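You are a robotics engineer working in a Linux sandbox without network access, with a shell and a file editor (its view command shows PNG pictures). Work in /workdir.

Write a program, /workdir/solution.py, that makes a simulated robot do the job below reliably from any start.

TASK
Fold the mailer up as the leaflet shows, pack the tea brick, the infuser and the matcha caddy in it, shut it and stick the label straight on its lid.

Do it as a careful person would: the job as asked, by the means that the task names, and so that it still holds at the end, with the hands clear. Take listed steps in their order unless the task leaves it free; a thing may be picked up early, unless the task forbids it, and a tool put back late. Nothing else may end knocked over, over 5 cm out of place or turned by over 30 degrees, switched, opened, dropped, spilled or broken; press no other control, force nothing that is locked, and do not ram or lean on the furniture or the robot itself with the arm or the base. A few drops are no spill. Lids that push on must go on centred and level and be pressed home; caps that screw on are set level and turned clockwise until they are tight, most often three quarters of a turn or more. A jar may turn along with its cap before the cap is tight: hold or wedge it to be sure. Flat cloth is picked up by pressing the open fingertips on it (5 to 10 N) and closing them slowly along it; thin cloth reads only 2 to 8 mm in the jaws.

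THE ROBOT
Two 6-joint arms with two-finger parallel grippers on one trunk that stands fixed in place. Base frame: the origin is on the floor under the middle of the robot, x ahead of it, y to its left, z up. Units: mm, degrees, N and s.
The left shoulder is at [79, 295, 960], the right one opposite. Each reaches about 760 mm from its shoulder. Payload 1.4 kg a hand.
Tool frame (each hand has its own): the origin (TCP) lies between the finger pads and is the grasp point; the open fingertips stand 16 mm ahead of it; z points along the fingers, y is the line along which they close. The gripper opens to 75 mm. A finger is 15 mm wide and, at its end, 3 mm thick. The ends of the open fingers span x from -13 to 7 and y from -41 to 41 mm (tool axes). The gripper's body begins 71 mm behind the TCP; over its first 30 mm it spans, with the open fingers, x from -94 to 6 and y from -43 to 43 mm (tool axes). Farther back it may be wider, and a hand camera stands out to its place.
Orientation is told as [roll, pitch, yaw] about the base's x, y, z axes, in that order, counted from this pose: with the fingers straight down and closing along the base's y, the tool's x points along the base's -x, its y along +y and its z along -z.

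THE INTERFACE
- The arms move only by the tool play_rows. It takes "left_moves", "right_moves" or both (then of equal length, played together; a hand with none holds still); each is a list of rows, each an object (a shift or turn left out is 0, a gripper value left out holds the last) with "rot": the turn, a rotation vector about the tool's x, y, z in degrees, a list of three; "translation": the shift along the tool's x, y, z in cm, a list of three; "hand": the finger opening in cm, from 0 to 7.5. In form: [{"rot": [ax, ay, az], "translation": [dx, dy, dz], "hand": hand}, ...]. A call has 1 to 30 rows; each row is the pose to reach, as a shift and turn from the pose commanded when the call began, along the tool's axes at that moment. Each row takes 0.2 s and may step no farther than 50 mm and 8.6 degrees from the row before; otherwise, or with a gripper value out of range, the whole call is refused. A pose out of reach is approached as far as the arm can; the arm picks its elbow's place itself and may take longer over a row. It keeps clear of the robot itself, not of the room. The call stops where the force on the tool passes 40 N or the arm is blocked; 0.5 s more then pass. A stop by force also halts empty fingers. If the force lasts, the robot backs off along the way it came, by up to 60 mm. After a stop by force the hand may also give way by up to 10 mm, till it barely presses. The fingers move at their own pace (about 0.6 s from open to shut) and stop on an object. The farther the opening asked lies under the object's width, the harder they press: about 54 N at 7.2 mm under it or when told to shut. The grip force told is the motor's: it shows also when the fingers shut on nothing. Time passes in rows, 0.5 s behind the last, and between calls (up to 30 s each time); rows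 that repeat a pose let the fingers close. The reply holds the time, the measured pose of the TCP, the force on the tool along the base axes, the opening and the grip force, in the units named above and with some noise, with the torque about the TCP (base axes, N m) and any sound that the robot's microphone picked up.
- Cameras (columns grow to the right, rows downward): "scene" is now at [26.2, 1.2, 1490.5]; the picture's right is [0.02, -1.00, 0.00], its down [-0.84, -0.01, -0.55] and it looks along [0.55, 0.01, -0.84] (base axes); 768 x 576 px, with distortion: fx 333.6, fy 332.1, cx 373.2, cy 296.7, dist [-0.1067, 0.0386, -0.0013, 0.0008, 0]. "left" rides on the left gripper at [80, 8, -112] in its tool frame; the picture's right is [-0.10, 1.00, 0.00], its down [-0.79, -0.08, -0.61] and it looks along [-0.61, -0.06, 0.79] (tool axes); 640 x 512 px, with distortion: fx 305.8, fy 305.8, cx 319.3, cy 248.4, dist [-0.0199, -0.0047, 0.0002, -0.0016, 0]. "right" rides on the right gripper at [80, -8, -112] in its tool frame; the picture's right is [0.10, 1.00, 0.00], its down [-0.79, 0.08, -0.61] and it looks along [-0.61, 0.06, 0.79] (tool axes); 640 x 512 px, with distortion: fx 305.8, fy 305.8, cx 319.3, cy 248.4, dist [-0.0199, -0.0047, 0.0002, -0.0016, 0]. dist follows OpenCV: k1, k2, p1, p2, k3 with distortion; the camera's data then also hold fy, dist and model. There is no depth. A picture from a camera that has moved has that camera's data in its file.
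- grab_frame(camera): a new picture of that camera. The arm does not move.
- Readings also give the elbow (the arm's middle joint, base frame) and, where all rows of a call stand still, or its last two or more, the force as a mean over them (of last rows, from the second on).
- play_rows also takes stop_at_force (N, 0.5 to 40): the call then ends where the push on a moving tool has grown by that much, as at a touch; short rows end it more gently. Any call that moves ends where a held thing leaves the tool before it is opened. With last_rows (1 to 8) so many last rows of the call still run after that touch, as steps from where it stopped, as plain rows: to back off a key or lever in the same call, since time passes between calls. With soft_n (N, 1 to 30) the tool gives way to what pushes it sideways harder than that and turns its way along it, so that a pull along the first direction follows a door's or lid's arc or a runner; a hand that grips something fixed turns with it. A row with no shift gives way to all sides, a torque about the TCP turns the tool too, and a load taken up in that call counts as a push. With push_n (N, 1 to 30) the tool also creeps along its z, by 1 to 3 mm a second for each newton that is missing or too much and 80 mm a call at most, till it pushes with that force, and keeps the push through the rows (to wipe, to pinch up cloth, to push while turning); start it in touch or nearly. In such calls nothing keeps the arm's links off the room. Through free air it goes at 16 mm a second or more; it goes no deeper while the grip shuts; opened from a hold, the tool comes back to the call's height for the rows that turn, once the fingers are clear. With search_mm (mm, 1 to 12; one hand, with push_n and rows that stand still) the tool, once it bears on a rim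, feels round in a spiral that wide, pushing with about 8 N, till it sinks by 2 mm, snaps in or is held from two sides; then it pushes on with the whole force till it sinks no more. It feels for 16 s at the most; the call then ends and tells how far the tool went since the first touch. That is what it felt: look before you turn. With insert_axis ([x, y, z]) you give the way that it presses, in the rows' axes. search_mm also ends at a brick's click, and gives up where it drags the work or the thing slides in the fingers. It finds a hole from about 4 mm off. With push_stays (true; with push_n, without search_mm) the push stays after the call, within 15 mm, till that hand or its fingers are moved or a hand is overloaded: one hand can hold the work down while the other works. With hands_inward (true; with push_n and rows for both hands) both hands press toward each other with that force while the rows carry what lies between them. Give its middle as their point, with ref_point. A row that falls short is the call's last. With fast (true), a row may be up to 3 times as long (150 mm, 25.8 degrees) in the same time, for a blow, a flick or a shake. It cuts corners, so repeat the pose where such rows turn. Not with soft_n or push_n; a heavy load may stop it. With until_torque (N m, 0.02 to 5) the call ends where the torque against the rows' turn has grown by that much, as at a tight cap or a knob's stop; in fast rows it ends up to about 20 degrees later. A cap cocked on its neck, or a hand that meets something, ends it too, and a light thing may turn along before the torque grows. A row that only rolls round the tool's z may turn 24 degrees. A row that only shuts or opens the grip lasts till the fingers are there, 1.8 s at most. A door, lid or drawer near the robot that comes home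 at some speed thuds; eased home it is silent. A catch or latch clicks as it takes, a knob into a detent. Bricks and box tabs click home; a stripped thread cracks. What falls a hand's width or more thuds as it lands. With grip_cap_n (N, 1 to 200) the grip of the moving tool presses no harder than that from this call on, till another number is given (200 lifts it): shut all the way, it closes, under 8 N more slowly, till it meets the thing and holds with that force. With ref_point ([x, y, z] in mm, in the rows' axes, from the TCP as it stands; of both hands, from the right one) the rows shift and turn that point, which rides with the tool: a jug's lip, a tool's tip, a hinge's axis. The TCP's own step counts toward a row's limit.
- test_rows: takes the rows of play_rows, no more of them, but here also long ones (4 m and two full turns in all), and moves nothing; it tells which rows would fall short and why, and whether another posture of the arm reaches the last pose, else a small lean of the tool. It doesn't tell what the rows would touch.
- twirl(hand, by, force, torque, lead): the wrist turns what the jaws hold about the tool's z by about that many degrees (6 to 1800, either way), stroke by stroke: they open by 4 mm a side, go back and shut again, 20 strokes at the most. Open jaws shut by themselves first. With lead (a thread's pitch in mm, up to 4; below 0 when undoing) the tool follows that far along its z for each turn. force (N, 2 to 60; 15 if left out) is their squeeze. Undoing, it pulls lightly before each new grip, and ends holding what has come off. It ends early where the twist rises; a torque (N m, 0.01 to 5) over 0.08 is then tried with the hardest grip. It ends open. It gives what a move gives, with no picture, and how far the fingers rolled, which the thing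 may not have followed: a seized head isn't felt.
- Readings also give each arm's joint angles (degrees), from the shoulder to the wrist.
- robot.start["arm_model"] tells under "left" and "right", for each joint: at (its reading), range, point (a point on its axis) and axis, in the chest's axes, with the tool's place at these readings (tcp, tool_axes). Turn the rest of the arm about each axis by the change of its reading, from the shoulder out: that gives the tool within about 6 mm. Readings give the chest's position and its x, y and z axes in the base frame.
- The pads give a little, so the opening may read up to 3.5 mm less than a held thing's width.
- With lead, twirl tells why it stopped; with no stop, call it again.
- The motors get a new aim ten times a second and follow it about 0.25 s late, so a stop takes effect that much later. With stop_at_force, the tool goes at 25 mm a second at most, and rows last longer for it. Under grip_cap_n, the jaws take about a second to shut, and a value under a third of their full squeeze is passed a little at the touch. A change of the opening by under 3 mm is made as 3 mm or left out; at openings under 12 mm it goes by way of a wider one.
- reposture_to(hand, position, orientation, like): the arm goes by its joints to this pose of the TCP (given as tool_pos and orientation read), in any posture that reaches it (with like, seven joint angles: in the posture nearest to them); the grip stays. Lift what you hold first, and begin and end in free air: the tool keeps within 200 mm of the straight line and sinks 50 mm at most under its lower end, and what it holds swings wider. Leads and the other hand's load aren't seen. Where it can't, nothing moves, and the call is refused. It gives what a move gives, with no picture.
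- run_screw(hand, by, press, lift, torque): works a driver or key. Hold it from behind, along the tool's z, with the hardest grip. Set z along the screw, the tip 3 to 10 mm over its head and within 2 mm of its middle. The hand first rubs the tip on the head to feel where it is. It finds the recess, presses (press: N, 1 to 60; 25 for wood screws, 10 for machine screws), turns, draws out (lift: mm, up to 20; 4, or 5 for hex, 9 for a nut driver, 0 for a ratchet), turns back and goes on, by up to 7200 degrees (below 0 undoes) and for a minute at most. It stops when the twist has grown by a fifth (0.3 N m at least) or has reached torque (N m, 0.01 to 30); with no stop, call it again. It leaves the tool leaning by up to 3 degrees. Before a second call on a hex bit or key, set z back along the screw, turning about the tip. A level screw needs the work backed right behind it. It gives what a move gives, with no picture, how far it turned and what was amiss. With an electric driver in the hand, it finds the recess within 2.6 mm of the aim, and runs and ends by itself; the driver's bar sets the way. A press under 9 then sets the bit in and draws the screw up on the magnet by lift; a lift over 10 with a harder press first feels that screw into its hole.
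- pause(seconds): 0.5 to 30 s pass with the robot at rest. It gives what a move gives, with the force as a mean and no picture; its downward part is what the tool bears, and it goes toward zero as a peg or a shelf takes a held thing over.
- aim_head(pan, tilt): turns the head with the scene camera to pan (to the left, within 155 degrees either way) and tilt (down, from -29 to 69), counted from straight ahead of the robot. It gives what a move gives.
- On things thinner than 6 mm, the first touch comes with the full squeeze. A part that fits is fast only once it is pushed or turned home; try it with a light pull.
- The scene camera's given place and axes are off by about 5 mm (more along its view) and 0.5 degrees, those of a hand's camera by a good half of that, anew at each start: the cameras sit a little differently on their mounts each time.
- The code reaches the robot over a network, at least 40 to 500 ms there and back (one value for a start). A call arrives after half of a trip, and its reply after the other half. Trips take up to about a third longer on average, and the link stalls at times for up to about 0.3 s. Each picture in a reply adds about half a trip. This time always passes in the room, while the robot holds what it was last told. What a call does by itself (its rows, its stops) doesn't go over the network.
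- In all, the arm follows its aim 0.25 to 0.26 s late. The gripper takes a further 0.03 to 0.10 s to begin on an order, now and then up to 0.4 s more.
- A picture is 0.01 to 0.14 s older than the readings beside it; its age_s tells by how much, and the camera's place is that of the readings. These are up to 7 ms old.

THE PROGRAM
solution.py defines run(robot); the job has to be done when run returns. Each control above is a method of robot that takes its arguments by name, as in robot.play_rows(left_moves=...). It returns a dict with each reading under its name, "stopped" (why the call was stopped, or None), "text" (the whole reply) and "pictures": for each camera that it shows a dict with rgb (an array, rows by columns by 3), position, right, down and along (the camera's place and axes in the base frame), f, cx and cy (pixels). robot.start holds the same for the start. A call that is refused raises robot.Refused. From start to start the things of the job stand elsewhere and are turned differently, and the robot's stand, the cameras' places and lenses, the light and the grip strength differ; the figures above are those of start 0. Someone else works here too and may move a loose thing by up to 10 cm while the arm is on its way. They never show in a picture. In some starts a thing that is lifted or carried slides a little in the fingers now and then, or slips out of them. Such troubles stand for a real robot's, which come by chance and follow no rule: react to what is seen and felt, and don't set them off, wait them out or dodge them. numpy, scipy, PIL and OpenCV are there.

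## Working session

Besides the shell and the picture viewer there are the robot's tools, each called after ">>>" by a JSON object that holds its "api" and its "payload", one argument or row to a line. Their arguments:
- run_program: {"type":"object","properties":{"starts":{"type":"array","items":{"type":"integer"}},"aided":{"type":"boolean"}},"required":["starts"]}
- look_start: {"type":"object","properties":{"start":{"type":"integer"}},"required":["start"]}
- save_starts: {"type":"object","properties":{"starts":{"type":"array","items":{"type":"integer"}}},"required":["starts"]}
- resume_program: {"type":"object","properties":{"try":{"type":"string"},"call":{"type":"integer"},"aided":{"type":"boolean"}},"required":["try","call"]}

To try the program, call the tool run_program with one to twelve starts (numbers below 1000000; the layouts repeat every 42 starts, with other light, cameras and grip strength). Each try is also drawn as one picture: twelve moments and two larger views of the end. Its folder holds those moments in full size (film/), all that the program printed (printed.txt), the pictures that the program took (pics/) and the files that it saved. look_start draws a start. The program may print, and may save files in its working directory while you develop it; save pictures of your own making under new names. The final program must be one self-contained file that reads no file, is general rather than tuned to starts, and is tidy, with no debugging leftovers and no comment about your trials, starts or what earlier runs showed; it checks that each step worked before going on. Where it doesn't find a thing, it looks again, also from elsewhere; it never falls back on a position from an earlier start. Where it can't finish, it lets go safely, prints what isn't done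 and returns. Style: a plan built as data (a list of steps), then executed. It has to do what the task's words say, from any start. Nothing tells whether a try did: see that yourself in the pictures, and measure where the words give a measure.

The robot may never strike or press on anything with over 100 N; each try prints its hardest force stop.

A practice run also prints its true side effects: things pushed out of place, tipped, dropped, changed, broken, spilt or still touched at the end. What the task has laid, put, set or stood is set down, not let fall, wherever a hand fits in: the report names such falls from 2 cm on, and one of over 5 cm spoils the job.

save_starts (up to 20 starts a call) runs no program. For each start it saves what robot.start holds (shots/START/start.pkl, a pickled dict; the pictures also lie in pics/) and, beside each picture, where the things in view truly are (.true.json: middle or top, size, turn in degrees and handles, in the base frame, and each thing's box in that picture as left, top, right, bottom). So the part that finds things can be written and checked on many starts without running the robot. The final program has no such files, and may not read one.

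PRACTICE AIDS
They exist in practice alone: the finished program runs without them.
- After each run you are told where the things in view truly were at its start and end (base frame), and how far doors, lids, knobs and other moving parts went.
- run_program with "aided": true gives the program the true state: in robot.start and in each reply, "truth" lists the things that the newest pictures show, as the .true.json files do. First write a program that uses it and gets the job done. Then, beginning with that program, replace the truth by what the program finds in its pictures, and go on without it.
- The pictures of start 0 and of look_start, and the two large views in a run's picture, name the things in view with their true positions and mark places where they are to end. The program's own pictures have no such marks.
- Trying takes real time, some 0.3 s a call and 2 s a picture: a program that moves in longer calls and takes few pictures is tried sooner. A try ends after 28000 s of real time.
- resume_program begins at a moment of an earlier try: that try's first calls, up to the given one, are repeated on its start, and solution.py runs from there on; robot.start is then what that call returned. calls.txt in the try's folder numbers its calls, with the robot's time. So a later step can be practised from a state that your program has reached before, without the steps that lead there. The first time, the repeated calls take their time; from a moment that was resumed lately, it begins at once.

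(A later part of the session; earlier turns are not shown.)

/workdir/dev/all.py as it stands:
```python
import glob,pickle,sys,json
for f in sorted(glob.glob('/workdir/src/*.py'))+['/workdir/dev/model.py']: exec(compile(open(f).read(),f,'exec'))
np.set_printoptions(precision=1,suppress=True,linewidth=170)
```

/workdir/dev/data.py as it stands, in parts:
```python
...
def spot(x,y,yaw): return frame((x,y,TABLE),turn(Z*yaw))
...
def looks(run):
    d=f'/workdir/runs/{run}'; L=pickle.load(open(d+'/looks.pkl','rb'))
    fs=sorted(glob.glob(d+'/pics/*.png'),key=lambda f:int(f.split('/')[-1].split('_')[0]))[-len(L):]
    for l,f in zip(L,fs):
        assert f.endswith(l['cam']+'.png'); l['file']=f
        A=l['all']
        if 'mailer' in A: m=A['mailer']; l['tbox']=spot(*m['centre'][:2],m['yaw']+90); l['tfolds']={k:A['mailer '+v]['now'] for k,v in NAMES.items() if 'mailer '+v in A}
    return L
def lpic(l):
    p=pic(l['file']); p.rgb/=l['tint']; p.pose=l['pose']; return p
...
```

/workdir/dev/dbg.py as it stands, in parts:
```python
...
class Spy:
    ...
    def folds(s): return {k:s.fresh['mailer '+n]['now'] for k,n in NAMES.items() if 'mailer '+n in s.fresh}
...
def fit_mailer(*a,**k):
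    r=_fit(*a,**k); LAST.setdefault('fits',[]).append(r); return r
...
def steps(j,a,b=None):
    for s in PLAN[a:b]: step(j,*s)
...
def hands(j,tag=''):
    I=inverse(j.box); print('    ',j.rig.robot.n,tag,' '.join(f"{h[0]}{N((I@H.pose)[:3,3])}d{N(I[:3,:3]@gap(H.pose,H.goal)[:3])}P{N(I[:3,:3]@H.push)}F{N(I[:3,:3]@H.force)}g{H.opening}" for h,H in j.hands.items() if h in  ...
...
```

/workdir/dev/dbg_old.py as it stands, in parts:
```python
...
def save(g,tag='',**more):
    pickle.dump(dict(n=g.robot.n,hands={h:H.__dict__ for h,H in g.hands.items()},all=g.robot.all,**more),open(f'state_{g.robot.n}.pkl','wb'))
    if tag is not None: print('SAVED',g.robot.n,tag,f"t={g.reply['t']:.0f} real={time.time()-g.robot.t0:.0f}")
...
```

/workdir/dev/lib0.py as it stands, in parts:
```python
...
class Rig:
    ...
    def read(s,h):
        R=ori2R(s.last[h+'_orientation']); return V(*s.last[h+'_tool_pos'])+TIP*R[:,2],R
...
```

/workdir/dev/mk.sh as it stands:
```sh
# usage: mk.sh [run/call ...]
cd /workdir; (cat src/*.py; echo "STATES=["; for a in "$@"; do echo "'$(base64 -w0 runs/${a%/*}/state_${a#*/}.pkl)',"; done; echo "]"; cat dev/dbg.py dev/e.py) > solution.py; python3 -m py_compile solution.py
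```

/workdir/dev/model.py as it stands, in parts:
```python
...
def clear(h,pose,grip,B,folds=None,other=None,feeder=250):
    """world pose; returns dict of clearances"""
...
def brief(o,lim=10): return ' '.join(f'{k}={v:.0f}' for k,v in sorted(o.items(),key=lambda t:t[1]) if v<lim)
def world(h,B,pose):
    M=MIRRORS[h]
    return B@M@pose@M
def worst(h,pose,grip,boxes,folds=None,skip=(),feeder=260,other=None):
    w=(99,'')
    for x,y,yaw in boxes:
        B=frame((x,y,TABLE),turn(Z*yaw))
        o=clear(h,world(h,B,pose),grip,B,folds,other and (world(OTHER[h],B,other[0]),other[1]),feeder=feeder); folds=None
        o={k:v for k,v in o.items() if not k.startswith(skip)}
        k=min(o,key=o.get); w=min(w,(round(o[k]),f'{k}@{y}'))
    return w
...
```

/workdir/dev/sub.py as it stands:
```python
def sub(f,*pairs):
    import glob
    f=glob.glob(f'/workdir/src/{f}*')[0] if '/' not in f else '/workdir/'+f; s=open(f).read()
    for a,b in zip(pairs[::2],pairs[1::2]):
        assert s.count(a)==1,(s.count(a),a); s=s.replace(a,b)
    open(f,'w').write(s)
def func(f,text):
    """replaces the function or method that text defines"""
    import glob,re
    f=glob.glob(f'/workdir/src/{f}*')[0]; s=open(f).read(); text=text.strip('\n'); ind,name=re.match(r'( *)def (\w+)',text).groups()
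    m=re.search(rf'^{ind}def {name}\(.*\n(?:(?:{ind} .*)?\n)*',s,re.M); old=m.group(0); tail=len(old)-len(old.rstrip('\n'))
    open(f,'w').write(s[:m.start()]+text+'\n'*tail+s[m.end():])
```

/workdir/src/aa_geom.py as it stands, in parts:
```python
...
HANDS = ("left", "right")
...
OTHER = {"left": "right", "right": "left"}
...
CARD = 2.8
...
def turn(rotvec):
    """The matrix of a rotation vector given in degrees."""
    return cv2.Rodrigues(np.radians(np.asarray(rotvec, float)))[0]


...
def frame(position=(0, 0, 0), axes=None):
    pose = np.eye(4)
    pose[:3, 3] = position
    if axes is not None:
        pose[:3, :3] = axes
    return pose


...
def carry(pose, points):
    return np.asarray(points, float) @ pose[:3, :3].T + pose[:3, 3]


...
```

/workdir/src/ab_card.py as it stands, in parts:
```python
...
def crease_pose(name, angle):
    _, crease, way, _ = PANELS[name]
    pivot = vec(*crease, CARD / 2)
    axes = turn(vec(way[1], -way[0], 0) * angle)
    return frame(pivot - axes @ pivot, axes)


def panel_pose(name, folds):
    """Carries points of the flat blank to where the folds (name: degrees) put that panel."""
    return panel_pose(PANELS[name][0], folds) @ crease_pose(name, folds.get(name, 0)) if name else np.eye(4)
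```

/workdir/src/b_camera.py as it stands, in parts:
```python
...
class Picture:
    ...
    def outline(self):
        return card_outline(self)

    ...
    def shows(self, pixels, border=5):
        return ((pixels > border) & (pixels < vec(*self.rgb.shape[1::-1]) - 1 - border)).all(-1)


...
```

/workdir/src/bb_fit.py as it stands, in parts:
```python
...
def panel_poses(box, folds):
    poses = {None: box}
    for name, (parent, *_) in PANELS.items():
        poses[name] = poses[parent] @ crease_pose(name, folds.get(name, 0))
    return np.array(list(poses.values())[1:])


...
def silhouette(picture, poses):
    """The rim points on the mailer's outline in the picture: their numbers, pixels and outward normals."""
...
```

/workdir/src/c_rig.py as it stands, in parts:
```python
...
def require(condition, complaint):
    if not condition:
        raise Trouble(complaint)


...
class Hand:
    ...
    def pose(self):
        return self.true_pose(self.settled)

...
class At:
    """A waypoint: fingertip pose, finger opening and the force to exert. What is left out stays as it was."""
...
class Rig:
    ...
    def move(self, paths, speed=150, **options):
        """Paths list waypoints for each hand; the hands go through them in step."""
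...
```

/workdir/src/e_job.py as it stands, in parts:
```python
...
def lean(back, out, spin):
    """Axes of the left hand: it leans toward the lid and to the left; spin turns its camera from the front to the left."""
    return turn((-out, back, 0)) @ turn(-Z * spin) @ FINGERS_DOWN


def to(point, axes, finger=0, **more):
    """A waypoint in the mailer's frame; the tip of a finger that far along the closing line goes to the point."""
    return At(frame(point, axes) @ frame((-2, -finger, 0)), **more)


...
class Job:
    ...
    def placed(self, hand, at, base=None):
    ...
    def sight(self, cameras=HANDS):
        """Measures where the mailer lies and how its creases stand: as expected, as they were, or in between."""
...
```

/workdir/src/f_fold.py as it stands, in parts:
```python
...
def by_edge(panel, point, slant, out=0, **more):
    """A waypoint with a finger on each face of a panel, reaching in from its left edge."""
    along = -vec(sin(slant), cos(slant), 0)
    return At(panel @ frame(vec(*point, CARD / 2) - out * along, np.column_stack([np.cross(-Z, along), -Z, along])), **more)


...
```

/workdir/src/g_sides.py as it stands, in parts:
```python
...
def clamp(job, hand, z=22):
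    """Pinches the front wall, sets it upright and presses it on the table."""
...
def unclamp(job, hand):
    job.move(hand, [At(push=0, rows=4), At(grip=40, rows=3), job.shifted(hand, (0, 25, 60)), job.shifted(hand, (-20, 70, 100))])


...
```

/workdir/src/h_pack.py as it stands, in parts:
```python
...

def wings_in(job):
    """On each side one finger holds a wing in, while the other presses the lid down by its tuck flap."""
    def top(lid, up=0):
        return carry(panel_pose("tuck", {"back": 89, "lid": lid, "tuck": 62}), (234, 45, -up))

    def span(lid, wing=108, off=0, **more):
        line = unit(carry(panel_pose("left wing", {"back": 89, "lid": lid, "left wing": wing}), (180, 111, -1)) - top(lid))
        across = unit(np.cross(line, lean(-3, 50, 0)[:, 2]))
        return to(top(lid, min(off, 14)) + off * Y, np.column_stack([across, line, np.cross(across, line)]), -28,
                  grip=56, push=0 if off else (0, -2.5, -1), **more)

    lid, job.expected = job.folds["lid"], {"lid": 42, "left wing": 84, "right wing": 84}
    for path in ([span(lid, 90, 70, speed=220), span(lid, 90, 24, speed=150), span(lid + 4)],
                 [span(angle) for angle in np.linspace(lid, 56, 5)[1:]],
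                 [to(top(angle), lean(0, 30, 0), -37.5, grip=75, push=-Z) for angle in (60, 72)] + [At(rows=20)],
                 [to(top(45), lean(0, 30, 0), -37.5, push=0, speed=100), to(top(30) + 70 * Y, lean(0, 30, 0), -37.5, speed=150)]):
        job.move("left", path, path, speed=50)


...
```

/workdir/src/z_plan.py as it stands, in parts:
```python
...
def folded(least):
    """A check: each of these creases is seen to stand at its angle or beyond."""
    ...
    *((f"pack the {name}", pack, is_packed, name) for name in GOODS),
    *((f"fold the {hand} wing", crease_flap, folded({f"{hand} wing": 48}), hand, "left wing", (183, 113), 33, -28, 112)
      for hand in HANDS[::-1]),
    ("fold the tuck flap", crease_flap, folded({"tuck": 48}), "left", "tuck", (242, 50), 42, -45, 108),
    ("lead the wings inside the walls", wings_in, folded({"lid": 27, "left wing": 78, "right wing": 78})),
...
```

View /tmp/a.png

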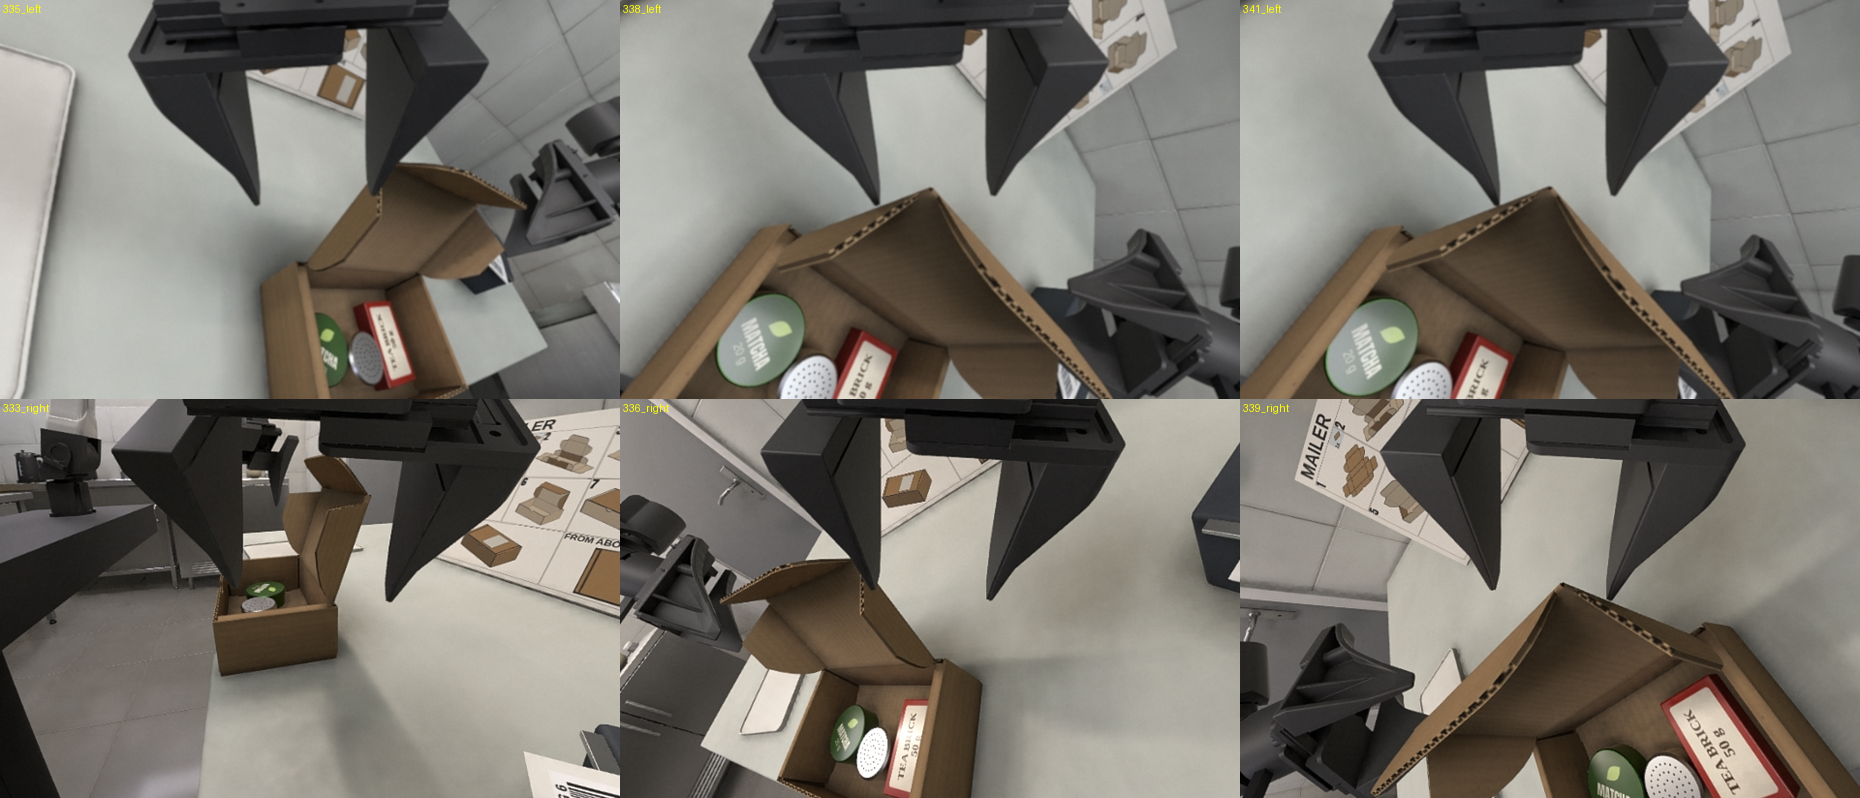

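```bash
cd /workdir && cat > dev/t27.py <<'E'
exec(open('/workdir/dev/data.py').read())
base={'back':89,'front':89,**{f'{s} {k}':90 for s in HANDS for k in ('outer','top','inner','front ear','back ear')}}
boxes=[(395,25,0),(395,-20,0),(395,80,0),(425,25,0)]
holder=(panel_pose("front", {"front": -1}) @ to((-55.5, 35, 33), lean(0, 30, 90)).pose,0)
def show(tag,a,g,f,hands=HANDS):
    B=spot(395,25,0)
    print(tag,a.pose[:3,3].round(),a.pose[:3,2].round(2),[worst(h,a.pose,g,boxes,None,other=holder,feeder=200) for h in hands],brief(clear('left',world('left',B,a.pose),g,B,{**base,**f}),8))
print('tuck first')
for sh in (0,.3,.55,.8,1):
    l,t=-14-31*sh,108*sh; f={'lid':l,'tuck':t,'left wing':8}
    show((round(l),round(t)),by_edge(panel_pose('tuck',{**base,**f}),(242,50),42),3 if sh else 45,f,['left'])
for T in (0,58):
  print('wing pinch, tuck',T)
  for sh in (0,.3,.55,.8,1):
    l,t=-18-10*sh,112*sh; f={'lid':l,'tuck':T,'left wing':max(t,12)}
    show((round(l),round(t)),by_edge(panel_pose('left wing',{**base,**f}),(183,113),33),3 if sh else 45,f)
for slant in (35,50):
  print('squeeze',slant)
  for W in (50,75,100,125,145,165):
    f={'lid':-12,'tuck':58,'left wing':W}; sp=carry(crease_pose('left wing',W),(172,117,0)); op=sp[2]+2
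    show((W,round(op)),by_edge(panel_pose('lid',{**base,**f})@frame((0,0,sp[2]-op/2-CARD/2)),sp[:2],slant),op,f)
E
python3 dev/t27.py
```

```text
tuck first
(-14, 0) [ 91.  50. 183.] [-0.2 -0.7 -0.7] [(-20, 'J3@25')] J4=8
(-23, 32) [ 97.  50. 178.] [ 0.1 -0.7 -0.7] [(41, 'J4@80')] tuck/fa=0
(-31, 59) [103.  50. 169.] [ 0.3 -0.7 -0.6] [(40, 'J6@80')] tuck/fa=0
(-39, 86) [108.  50. 155.] [ 0.5 -0.7 -0.5] [(36, 'arm@-20')] tuck/fb=0
(-45, 108) [113.  50. 142.] [ 0.6 -0.7 -0.3] [(29, 'arm@-20')] tuck/fa=0
wing pinch, tuck 0
(-18, 0) [ 74. 112. 127.] [-0.  -0.8 -0.6] [(25, 'J4@80'), (33, 'J5@-20')] 
(-21, 34) [ 68. 108. 130.] [ 0.2 -0.7 -0.7] [(44, 'J5@80'), (47, 'J5@-20')] left wing/fb=0
(-24, 62) [ 62.  97. 133.] [ 0.5 -0.4 -0.8] [(61, 'J3@80'), (62, 'arm@-20')] left wing/fb=0
(-26, 90) [ 62.  83. 135.] [ 0.5 -0.  -0.9] [(42, 'arm@-20'), (42, 'arm@-20')] left wing/fa=0
(-28, 112) [ 67.  71. 133.] [ 0.4  0.3 -0.8] [(19, 'arm@-20'), (7, 'J4@80')] left wing/fb=0
wing pinch, tuck 58
(-18, 0) [ 74. 112. 127.] [-0.  -0.8 -0.6] [(25, 'J4@80'), (33, 'J5@-20')] 
(-21, 34) [ 68. 108. 130.] [ 0.2 -0.7 -0.7] [(44, 'J5@80'), (47, 'J5@-20')] left wing/fb=0
(-24, 62) [ 62.  97. 133.] [ 0.5 -0.4 -0.8] [(61, 'J3@80'), (62, 'arm@-20')] left wing/fb=0
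(-26, 90) [ 62.  83. 135.] [ 0.5 -0.  -0.9] [(42, 'arm@-20'), (42, 'arm@-20')] left wing/fa=0 tuck/fb=1
(-28, 112) [ 67.  71. 133.] [ 0.4  0.3 -0.8] [(19, 'arm@-20'), (7, 'J4@80')] tuck/fb=-9 left wing/fb=0
squeeze 35
(50, 29) [ 60. 106. 119.] [-0.1 -0.8 -0.6] [(15, 'J4@80'), (28, 'feeder@-20')] left wing/fb=-2
(75, 36) [ 56.  93. 120.] [-0.1 -0.8 -0.6] [(19, 'J4@80'), (29, 'feeder@-20')] left wing/fb=-1 lid/fa=8
(100, 38) [ 55.  78. 120.] [-0.1 -0.8 -0.6] [(22, 'J4@80'), (29, 'feeder@-20')] left wing/fb=0 lid/fa=2 tuck/fa=5
(125, 32) [ 58.  64. 119.] [-0.1 -0.8 -0.6] [(25, 'J4@80'), (29, 'feeder@-20')] tuck/fb=-3 left wing/fb=1 lid/fa=2
(145, 24) [ 62.  55. 118.] [-0.1 -0.8 -0.6] [(26, 'J4@80'), (28, 'feeder@-20')] tuck/fb=-9 left wing/fb=2 lid/fa=2
(165, 14) [ 67.  50. 117.] [-0.1 -0.8 -0.6] [(27, 'J4@80'), (27, 'feeder@-20')] tuck/fb=-9 left wing/fb=1 lid/fa=2
squeeze 50
(50, 29) [ 60. 106. 119.] [-0.2 -0.6 -0.8] [(15, 'J4@25'), (19, 'J4@25')] left wing/fb=-5
(75, 36) [ 56.  93. 120.] [-0.2 -0.6 -0.8] [(17, 'J4@25'), (20, 'J4@25')] left wing/fb=-5 lid/fa=2 tuck/fb=7
(100, 38) [ 55.  78. 120.] [-0.2 -0.6 -0.8] [(18, 'J4@25'), (21, 'J4@25')] left wing/fb=-4 tuck/fb=-3 lid/fa=2
(125, 32) [ 58.  64. 119.] [-0.2 -0.6 -0.8] [(18, 'J4@25'), (21, 'J4@25')] tuck/fb=-10 left wing/fb=-3 lid/fa=2
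(145, 24) [ 62.  55. 118.] [-0.2 -0.6 -0.8] [(18, 'J4@25'), (20, 'J4@25')] tuck/fb=-9 left wing/fb=-2 lid/fa=2
(165, 14) [ 67.  50. 117.] [-0.2 -0.6 -0.8] [(17, 'J4@25'), (18, 'J4@25')] tuck/fb=-10 left wing/fb=-1 lid/fa=2
```

```bash
cd /workdir && sed -i '/^print(.tuck first/,$d' dev/t27.py && cat >> dev/t27.py <<'E'
for pt,sl in (((242,50),42),((245,40),50)):
  print('tuck',pt,sl)
  for sh in (0,.3,.55,.8,1):
    l,t=-14-31*sh,108*sh; f={'lid':l,'tuck':max(t,12),'left wing':95}
    show((round(l),round(t)),by_edge(panel_pose('tuck',{**base,**f}),pt,sl),3 if sh else 45,f,['left'])
for slant in (20,30):
  print('squeeze',slant)
  for W in (50,75,100,125,145,165):
    f={'lid':-12,'tuck':0,'left wing':W}; sp=carry(crease_pose('left wing',W),(172,117,0)); op=sp[2]+2
    show((W,round(op)),by_edge(panel_pose('lid',{**base,**f})@frame((0,0,sp[2]-op/2-CARD/2)),sp[:2],slant),op,f)
E
python3 dev/t27.py
```

```text
tuck (242, 50) 42
(-14, 0) [ 86.  50. 184.] [-0.  -0.7 -0.7] [(23, 'J4@80')] 
(-23, 32) [ 97.  50. 178.] [ 0.1 -0.7 -0.7] [(41, 'J4@80')] tuck/fa=0
(-31, 59) [103.  50. 169.] [ 0.3 -0.7 -0.6] [(40, 'J6@80')] tuck/fa=0
(-39, 86) [108.  50. 155.] [ 0.5 -0.7 -0.5] [(36, 'arm@-20')] tuck/fb=0
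(-45, 108) [113.  50. 142.] [ 0.6 -0.7 -0.3] [(29, 'arm@-20')] left wing/fb=-6 tuck/fa=0
tuck (245, 40) 50
(-14, 0) [ 86.  40. 187.] [-0.  -0.6 -0.8] [(16, 'J4@25')] 
(-23, 32) [ 97.  40. 181.] [ 0.1 -0.6 -0.8] [(37, 'J4@25')] tuck/fa=0
(-31, 59) [101.  40. 171.] [ 0.3 -0.6 -0.7] [(44, 'J6@80')] tuck/fa=0
(-39, 86) [106.  40. 158.] [ 0.6 -0.6 -0.5] [(30, 'arm@-20')] tuck/fb=0
(-45, 108) [110.  40. 144.] [ 0.7 -0.6 -0.4] [(17, 'arm@-20')] tuck/fa=0 left wing/fb=7
squeeze 20
(50, 29) [ 60. 106. 119.] [-0.1 -0.9 -0.3] [(9, 'J4@80'), (-10, 'feeder@-20')] left wing/fb=-1
(75, 36) [ 56.  93. 120.] [-0.1 -0.9 -0.3] [(14, 'J4@80'), (-10, 'feeder@-20')] left wing/fb=0 lid/fa=8
(100, 38) [ 55.  78. 120.] [-0.1 -0.9 -0.3] [(17, 'J5@25'), (-9, 'feeder@-20')] left wing/fb=0 lid/fa=2
(125, 32) [ 58.  64. 119.] [-0.1 -0.9 -0.3] [(18, 'J5@25'), (-10, 'feeder@-20')] left wing/fb=2 lid/fa=2 tuck/fa=3
(145, 24) [ 62.  55. 118.] [-0.1 -0.9 -0.3] [(18, 'J5@25'), (-4, 'feeder@-20')] left wing/fb=2 lid/fa=2 tuck/fa=2
(165, 14) [ 67.  50. 117.] [-0.1 -0.9 -0.3] [(18, 'J5@25'), (-5, 'feeder@-20')] left wing/fb=1 lid/fa=2 tuck/fa=2
squeeze 30
(50, 29) [ 60. 106. 119.] [-0.1 -0.9 -0.5] [(14, 'J4@80'), (15, 'feeder@-20')] left wing/fb=-2
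(75, 36) [ 56.  93. 120.] [-0.1 -0.9 -0.5] [(18, 'J4@80'), (16, 'feeder@-20')] left wing/fb=-1 lid/fa=8
(100, 38) [ 55.  78. 120.] [-0.1 -0.9 -0.5] [(22, 'J4@80'), (16, 'feeder@-20')] left wing/fb=0 lid/fa=2
(125, 32) [ 58.  64. 119.] [-0.1 -0.9 -0.5] [(26, 'J4@80'), (16, 'feeder@-20')] left wing/fb=1 lid/fa=2 tuck/fa=2
(145, 24) [ 62.  55. 118.] [-0.1 -0.9 -0.5] [(27, 'J5@25'), (15, 'feeder@-20')] left wing/fb=2 lid/fa=2 tuck/fa=2
(165, 14) [ 67.  50. 117.] [-0.1 -0.9 -0.5] [(27, 'J5@25'), (14, 'feeder@-20')] left wing/fb=1 lid/fa=2 tuck/fa=2
```

```bash
cd /workdir && python3 - <<'E'
exec(open('/workdir/dev/sub.py').read())
func('h_pack','''
def crease_flap(job, hand, name, point, slant, *stops):
    """Takes a flap of the lid by its edge and leads lid and flap through these pairs of angles, dwelling at each."""
    def held(lid, angle, out=0):
        return by_edge(panel_pose(name, {"back": 89, "lid": lid, name: angle}), point, slant, out)

    flap = name.replace("left", hand)
    stops = [(job.folds["lid"], job.folds[flap]), *stops]
    job.expected = dict(zip(("lid", flap), stops[-1]))
    near = held(*stops[0])
    near.pose[:3, :3] = held(stops[0][0], max(stops[0][1], 12)).pose[:3, :3]
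    job.move(hand, [At(near.pose @ frame(-60 * Z), 45, speed=220), near, At(grip=0, rows=5)])
    require(job.hands[hand].opening > 0.5, f"the {flap} is not in the fingers")
    for start, end in zip(stops, stops[1:]):
        job.move(hand, [held(*angles) for angles in np.linspace(start, end, 5)[1:]] + [At(rows=1 if end == stops[-1] else 15)], speed=90)
    job.move(hand, [At(grip=30)])
    job.move(hand, [held(*stops[-1], 60)])


def fold_wing(job, hand):
    """Bends a wing halfway, then squeezes it against the lid so that it stays square to it."""
    def astride(v, opening, **more):
        return by_edge(panel_pose("lid", {"back": 89, "lid": -14}) @ frame((opening / 2 - 7) * Z), (172, v), 35, grip=opening, **more)

    wing = f"{hand} wing"
    job.folds.setdefault(wing, 0)
    clamp(job, OTHER[hand], 33)
    job.sight([hand])
    crease_flap(job, hand, "left wing", (183, 113), 33, (-28, 112), (-14, 60))
    job.expected[wing] = 92
    job.move(hand, [astride(135, 36, speed=150), astride(105, 36, speed=150), astride(75, 36), astride(60, 31), astride(50, 22),
                    astride(47, 12), At(rows=25)], speed=50)
    job.move(hand, [astride(50, 62, rows=4)])
    job.move(hand, [astride(135, 62)])
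    unclamp(job, OTHER[hand])


def fold_tuck(job):
    job.folds.setdefault("tuck", 0)
    clamp(job, "right", 33)
    job.sight(["left"])
    crease_flap(job, "left", "tuck", (245, 42), 49, (-45, 110), (15, 50), (5, 58))
    unclamp(job, "right")
''')
func('h_pack','''
def wings_in(job):
    """Presses on the tuck flap beside its crease, slowly, since a quick or level push would shove the mailer away."""
    def ridge(lid, **more):
        return to(carry(panel_pose("tuck", {**job.folds, "lid": lid}), (229, 0, 0)), lean(-3, 35, 0), **more)

    lid, job.expected = job.folds["lid"], {"lid": 42}
    job.move("left", [At(frame((0, v, 20)) @ ridge(lid).pose, 0, speed=220) for v in (130, 0)] + [ridge(lid)], speed=60)
    job.move("left", [ridge(angle, push=-1.5 * Z) for angle in np.linspace(lid, 72, 6)[1:]] + [At(rows=15)], speed=15)
    job.move("left", [ridge(45, push=0), ridge(25), At(frame((0, 130, 10)) @ ridge(25).pose)])
''')
sub('z_plan','''    *((f"fold the {hand} wing", crease_flap, folded({f"{hand} wing": 48}), hand, "left wing", (183, 113), 33, -28, 112)
      for hand in HANDS[::-1]),
    ("fold the tuck flap", crease_flap, folded({"tuck": 48}), "left", "tuck", (242, 50), 42, -45, 108),''','''    *((f"fold the {hand} wing", fold_wing, folded({f"{hand} wing": 86}), hand) for hand in HANDS[::-1]),
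    ("fold the tuck flap", fold_tuck, folded({"tuck": 48})),''')
E
cat > dev/e.py <<'E'
RETRY=False
PEEK=[('fold_tuck',('left',))]
SPLIT={'wings_in':15,'tuck_in':6,'cams':('left','right')}
def fold_wing2(job, hand):
    def astride(v, opening, **more):
        return by_edge(panel_pose("lid", {"back": 89, "lid": -14}) @ frame((opening / 2 - 7) * Z), (172, v), 35, grip=opening, **more)
def go(j):
    steps(j,15,20)
E
sed -i '/^for pt,sl/,$d' dev/t27.py && cat >> dev/t27.py <<'E'
for l,t,o in ((-45,110,0),(-15,80,0),(15,50,0),(5,58,0),(5,58,60)):
    f={'lid':l,'tuck':max(t,12),'left wing':95}
    show((round(l),round(t)),by_edge(panel_pose('tuck',{**base,**f}),(245,42),49,o),30 if o else 3,f,['left'])
    B=spot(395,25,0); print('   holder',brief(clear('right',world('right',B,holder[0]),3,B,{**base,**f}),30))
E
python3 dev/t27.py; sh dev/mk.sh 089_start0/242
```

```text
(-45, 110) [110.  42. 143.] [ 0.7 -0.7 -0.3] [(18, 'arm@-20')] tuck/fa=0 left wing/fb=5
   holder front/fa=0 base/fa=22 right top/fa=29 right inner/fa=29
(-15, 80) [ 62.  42. 172.] [ 0.7 -0.7 -0.3] [(22, 'arm@-20')] tuck/fb=0
   holder front/fa=0 base/fa=22 right top/fa=29 right inner/fa=29
(15, 50) [  6.  42. 173.] [ 0.7 -0.7 -0.3] [(11, 'J3@80')] tuck/fa=0
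   holder front/fa=0 tuck/body=4 base/fa=22 right top/fa=29 right inner/fa=29
(5, 58) [ 25.  42. 176.] [ 0.7 -0.7 -0.3] [(16, 'J3@80')] tuck/fb=0
   holder front/fa=0 tuck/wrist=15 base/fa=22 right top/fa=29 right inner/fa=29
(5, 58) [-15.  81. 198.] [ 0.7 -0.7 -0.3] [(9, 'J3@80')] 
   holder front/fa=0 tuck/wrist=15 base/fa=22 right top/fa=29 right inner/fa=29
```

```bash
cd /workdir && python3 - <<'E'
exec(open('/workdir/dev/sub.py').read())
func('h_pack','''
def crease_flap(job, hand, name, point, slant, bent, eased):
    """Takes a flap of the lid by its edge and leads lid and flap to two pairs of angles in turn."""
    def held(lid, angle, out=0):
        return by_edge(panel_pose(name, {"back": 89, "lid": lid, name: angle}), point, slant, out)

    flap = name.replace("left", hand)
    job.folds.setdefault(flap, 0)
    clamp(job, OTHER[hand], 33)
    job.sight([hand])
    first, job.expected = (job.folds["lid"], job.folds[flap]), {"lid": -14, flap: eased[1]}
    near = held(*first)
    near.pose[:3, :3] = held(first[0], max(first[1], 12)).pose[:3, :3]
    job.move(hand, [At(near.pose @ frame(-60 * Z), 45, speed=220), near, At(grip=0, rows=5)])
    require(job.hands[hand].opening > 0.5, f"the {flap} is not in the fingers")
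    for start, end, rows in ((first, bent, 15), (bent, eased, 1)):
        job.move(hand, [held(*angles) for angles in np.linspace(start, end, 5)[1:]] + [At(rows=rows)], speed=90)
    job.move(hand, [At(grip=30)])
    job.move(hand, [held(*eased, 60)])
''')
sub('h_pack','''    wing = f"{hand} wing"
    job.folds.setdefault(wing, 0)
    clamp(job, OTHER[hand], 33)
    job.sight([hand])
    crease_flap''','''    crease_flap''','job.expected[wing]','job.expected[f"{hand} wing"]','''    job.folds.setdefault("tuck", 0)
    clamp(job, "right", 33)
    job.sight(["left"])
    crease_flap(job, "left", "tuck", (245, 42), 49, (-45, 110), (15, 50), (5, 58))''','''    crease_flap(job, "left", "tuck", (245, 42), 49, (-45, 110), (-5, 58))''')
E
sh dev/mk.sh 089_start0/242
```

```text
(no output)
```

>>> {"api": "resume_program", "payload": {
  "try": "089_start0",
  "call": 242,
  "aided": true
}}

```text
start 0: the program ran to its end; ended at 728 s after 88 calls; force stops 0; side effects: none; picture: runs/094_start0/film.png
truly, at the start (base frame, mm): mailer middle [475.0, 54.0, 741.0], turned -97.0 degrees; tea brick middle [488.0, 349.0, 755.0], turned -79.0 degrees; mailer inside top [479.0, 53.0, 743.0], turned -97.0 degrees; infuser middle [569.0, 364.0, 757.0], turned -83.0 degrees; matcha caddy middle [407.0, 348.0, 757.0], turned -83.0 degrees; label middle [472.0, -301.0, 815.0], turned -129.0 degrees; mailer right front ear middle [380.0, -50.0, 741.0], turned to -0.0 degrees (shut 90.0, open 0.0); mailer front wall middle [393.0, 63.0, 741.0], turned to 0.0 degrees (shut 90.0, open 0.0); mailer left front ear middle [407.0, 177.0, 741.0], turned to -0.0 degrees (shut 90.0, open 0.0); mailer right outer wall middle [460.0, -67.0, 741.0], turned to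 -0.0 degrees (shut 90.0, open 0.0); mailer right wall top middle [457.0, -97.0, 741.0], turned to 0.0 degrees (shut 90.0, open 0.0); mailer right inner wall middle [453.0, -127.0, 741.0], turned to 0.0 degrees (shut 90.0, open 0.0); mailer left wall top middle [493.0, 204.0, 741.0], turned to 0.0 degrees (shut 90.0, open 0.0); mailer left inner wall middle [496.0, 234.0, 741.0], turned to 0.0 degrees (shut 90.0, open 0.0); mailer left outer wall middle [489.0, 174.0, 741.0], turned to -0.0 degrees (shut 90.0, open 0.0); order tray middle [492.0, 354.0, 744.0], turned -83.0 degrees
truly, at the end (base frame, mm): mailer middle [413.0, 53.0, 742.0], turned -92.0 degrees; tea brick middle [412.0, 6.0, 753.0], turned -1.0 degrees; mailer inside top [417.0, 53.0, 743.0], turned -92.0 degrees; infuser middle [400.0, 63.0, 755.0], turned 172.0 degrees; matcha caddy middle [415.0, 110.0, 754.0], turned -125.0 degrees; label middle [472.0, -301.0, 815.0], turned -129.0 degrees; mailer left lid wing middle [442.0, 133.0, 847.0], turned to 96.2 degrees (shut 90.0, open 0.0); mailer left wall top middle [416.0, 144.0, 797.0], turned to 81.0 degrees (shut 90.0, open 0.0); mailer left front ear middle [384.0, 144.0, 768.0], turned to 89.5 degrees (shut 90.0, open 0.0); mailer left outer wall middle [416.0, 147.0, 769.0], turned to 89.6 degrees (shut 90.0, open 0.0); mailer left inner wall middle [416.0, 140.0, 771.0], turned to 98.2 degrees (shut 90.0, open 0.0); mailer right lid wing middle [440.0, -41.0, 848.0], turned to 54.7 degrees (shut 90.0, open 0.0); mailer right wall top middle [410.0, -37.0, 796.0], turned to 95.1 degrees (shut 90.0, open 0.0); mailer right outer wall middle [410.0, -40.0, 769.0], turned to 89.5 degrees (shut 90.0, open 0.0); mailer right inner wall middle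 [411.0, -33.0, 769.0], turned to 84.2 degrees (shut 90.0, open 0.0); mailer tuck flap middle [427.0, 53.0, 911.0], turned to 60.6 degrees (shut 90.0, open 0.0)
truly, parts that move: mailer right front ear turns from 90 (shut) to 0 (open) degrees: -0 at the start, -9.2 to 152.5 on the way, 89.5 at the end; mailer front wall turns from 90 (shut) to 0 (open) degrees: 0 at the start, 0 to 139.3 on the way, 89.6 at the end; mailer left front ear turns from 90 (shut) to 0 (open) degrees: -0 at the start, -9.2 to 154.5 on the way, 89.5 at the end; mailer right outer wall turns from 90 (shut) to 0 (open) degrees: -0 at the start, -0.1 to 90.4 on the way, 89.5 at the end; mailer right wall top turns from 90 (shut) to 0 (open) degrees: 0 at the start, 0 to 98.3 on the way, 95.1 at the end; mailer right inner wall turns from 90 (shut) to 0 (open) degrees: 0 at the start, 0 to 107 on the way, 84.2 at the end; mailer left wall top turns from 90 (shut) to 0 (open) degrees: 0 at the start, 0 to 98.2 on the way, 81 at the end; mailer left inner wall turns from 90 (shut) to 0 (open) degrees: 0 at the start, 0 to 106.6 on the way, 98.2 at the end
```

```bash
cd /workdir; dev/l
```

```text
== runs/094_start0
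[242] t=552 fold_wing right
  246 sight (72,96) (394,30,0) d(11,10,0) l=-12 lw=8? lo=88/90 ro=90? rw=0 
  261 sight (67,96,92) (396,37,2) d(11,9,-1) l=-8/-11 rw=95/64 lw=8/6 lo=89 ro=90 
[261] t=596 fold_wing left
  265 sight (76,98) (395,37,3) d(11,8,0) l=-9/-11 rw=93/64 lw=8 lo=88? ro=94/90 
  280 sight (64,96,93) (396,37,2) d(12,9,-1) l=-13 lw=96 rw=92/64 lo=88/90 ro=91 
[280] t=644 fold_tuck
     282 clamp l(13,196,126)d(0,-1,0)F(4,0,0)g75.0 r(-59,-35,31)d(-1,-2,-3)F(-2,-2,1)g2.5 l=-10 lw=96 rw=64 box(-14,-8,1)
     284 clamp l(13,197,127)d(0,-1,0)F(4,-2,0)g75.0 r(-59,-37,29)d(-3,-4,-5)F(-3,-1,12)g2.5 l=-12 lw=96 rw=64 box(-14,-8,1)
  286 sight (71,99) (394,36,3) d(12,7,0) l=-12 lw=97 rw=91/64 lo=87? ro=94/90 t=-0? 
     288 crease_flap l(84,43,186)d(-2,1,-2)F(-1,2,2)g2.1 r(-57,-37,29)d(-3,-4,-5)F(-1,-1,11)g2.5 l=-14 t=13 lw=96 rw=64 box(-12,-7,0)
     290 crease_flap l(110,42,146)d(0,0,3)F(-1,2,5)g2.1 r(-57,-37,29)d(-3,-4,-5)F(-2,-1,12)g2.5 l=-38 t=107 lw=96 box(-12,-7,0)
     292 crease_flap l(47,44,181)d(0,2,2)F(5,-1,0)g2.1 r(-58,-37,29)d(-3,-4,-5)F(-2,-1,12)g2.5 l=-9 t=59 lw=96 rw=64 box(-12,-7,0)
     294 crease_flap l(46,44,180)d(-1,2,0)F(4,-1,0)g30.0 r(-57,-37,29)d(-3,-4,-5)F(-2,0,12)g2.5 l=-14 t=59 lw=96 rw=64 box(-12,-7,0)
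     296 crease_flap l(10,80,210)d(-1,-1,2)F(3,-3,0)g30.0 r(-57,-37,29)d(-3,-4,-5)F(0,-2,14)g2.5 l=-14 t=59 lw=96 rw=64 box(-12,-7,0)
     298 unclamp l(10,80,210)d(-1,-1,2)F(2,-2,0)g30.0 r(-75,-103,134)d(0,0,0)F(3,3,-1)g39.5 l=-14 t=59 lw=96 rw=64 box(-12,-7,0)
  302 sight (67,93,91) (393,37,3) d(11,8,0) l=-11/-15 t=60? lw=96 rw=95/64 lo=87/90 ro=91 
[302] t=683 wings_in
     305  l(74,-1,179)d(0,-1,-1)F(0,0,2)g0.0 r(-2,-200,125)d(0,0,-1)F(-4,1,-1)g74.5 l=-14 t=60 lw=96 rw=64 box(-11,-8,0)
     308  l(77,-2,172)d(2,-2,2)F(2,0,2)g0.0 r(-2,-200,125)d(1,0,-1)F(-3,1,0)g74.5 l=-12 t=60 lw=96 rw=64 box(-11,-8,0)
     311  l(38,0,170)d(5,0,3)F(5,0,3)g0.0 r(-1,-200,125)d(1,0,-1)F(-3,1,-1)g74.5 l=6 t=60 lw=96 rw=64 box(-11,-8,0)
     314  l(8,-1,159)d(13,-1,9)F(6,0,5)g0.0 r(-1,-200,125)d(1,0,-1)F(-3,1,0)g74.5 l=20 t=68 lw=96 rw=66 box(-12,-9,0)
     317  l(-13,-8,149)d(21,-8,27)F(5,2,9)g0.0 r(-1,-200,125)d(1,0,-1)F(-3,0,-1)g74.5 l=29 t=68 lw=96 rw=67 box(-14,-13,0)
     320  l(-42,-24,113)d(10,-24,28)F(-1,0,10)g0.0 r(-1,-200,125)d(2,0,-1)F(-3,0,1)g74.5 l=30 t=93 lw=96 rw=60 box(4,-28,2)
     323  l(-42,-24,113)d(10,-24,28)F(-1,0,11)g0.0 r(-1,-200,125)d(2,0,-1)F(-2,0,0)g74.5 l=30 t=93 lw=96 rw=55 box(4,-28,2)
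     326  l(4,129,167)d(0,-1,0)F(6,-1,0)g0.0 r(-1,-200,125)d(2,0,-1)F(-3,0,0)g74.5 l=10 t=61 lw=96 rw=55 box(20,16,-5)
  330 sight (68,87,86) (425,62,-2) d(12,9,0) l=12/10 t=59 lw=97 rw=105/55 lo=89 ro=90 
STOP 330 check
```

```bash
cd /workdir && cat > dev/v5.py <<'E'
exec(open('/workdir/dev/data.py').read())
run,n=sys.argv[1],int(sys.argv[2]); hyp=eval(sys.argv[3])
L=[l for l in looks(run) if n-int(sys.argv[4] if len(sys.argv)>4 else 3)<l['n']<=n]; P=[lpic(l) for l in L]; l=L[0]; rows=[]
for h in hyp:
    folds={**l['folds'],**h}
    spreads = {"box": (15, 15, 6), **{name: 12 for name in folds if name not in l['locked']}}
    spreads.update({p: (1, 1, 1, 0.25, 0.25, 0.25) for p in P})
    f,u,sh=fit_mailer(P,l['box'],folds,spreads); print(h,f['support'],np.round(sh,2).tolist(),{k:(round(f[k]),round(float(np.sqrt(u[k][0,0])),1)) for k in folds if k not in l['locked']})
    row=[]
    for p in P:
        px=silhouette(p.placed(f[p]),panel_poses(f['box'],f))[1]; c=np.int32(np.median(px,0)); z=3 if p.cam=='scene' else 1.5; r=int(210/z)
        im=cv2.resize(np.uint8(np.clip(p.rgb,0,255)),None,fx=z,fy=z,interpolation=cv2.INTER_CUBIC)
        for q,col in ((p.outline[0],(0,255,0)),(px,(255,0,0))):
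            q=np.round((q[p.shows(q,1)]+.5)*z-.5).astype(int); im[q[:,1],q[:,0]]=col
        row.append(np.array(Image.fromarray(im).crop((c[0]*z-210,c[1]*z-210,c[0]*z+210,c[1]*z+210)).resize((420,420))))
    rows.append(np.hstack(row))
Image.fromarray(np.vstack(rows)).save('/tmp/a.png')
E
python3 dev/v5.py 094_start0 261 "[{'right wing':92},{'right wing':64}]"
```

```text
{'right wing': 92} 1381 [0.68, 0.96, 0.92] {'lid': (-8, 0.2), 'left wing': (8, 0.5), 'left outer': (88, 1.0), 'right outer': (91, 0.9), 'right wing': (95, 4.7)}
{'right wing': 64} 1378 [0.74, 0.96, 0.87] {'lid': (-8, 0.2), 'left wing': (8, 0.5), 'left outer': (88, 1.0), 'right outer': (91, 1.0), 'right wing': (68, 2.0)}
```

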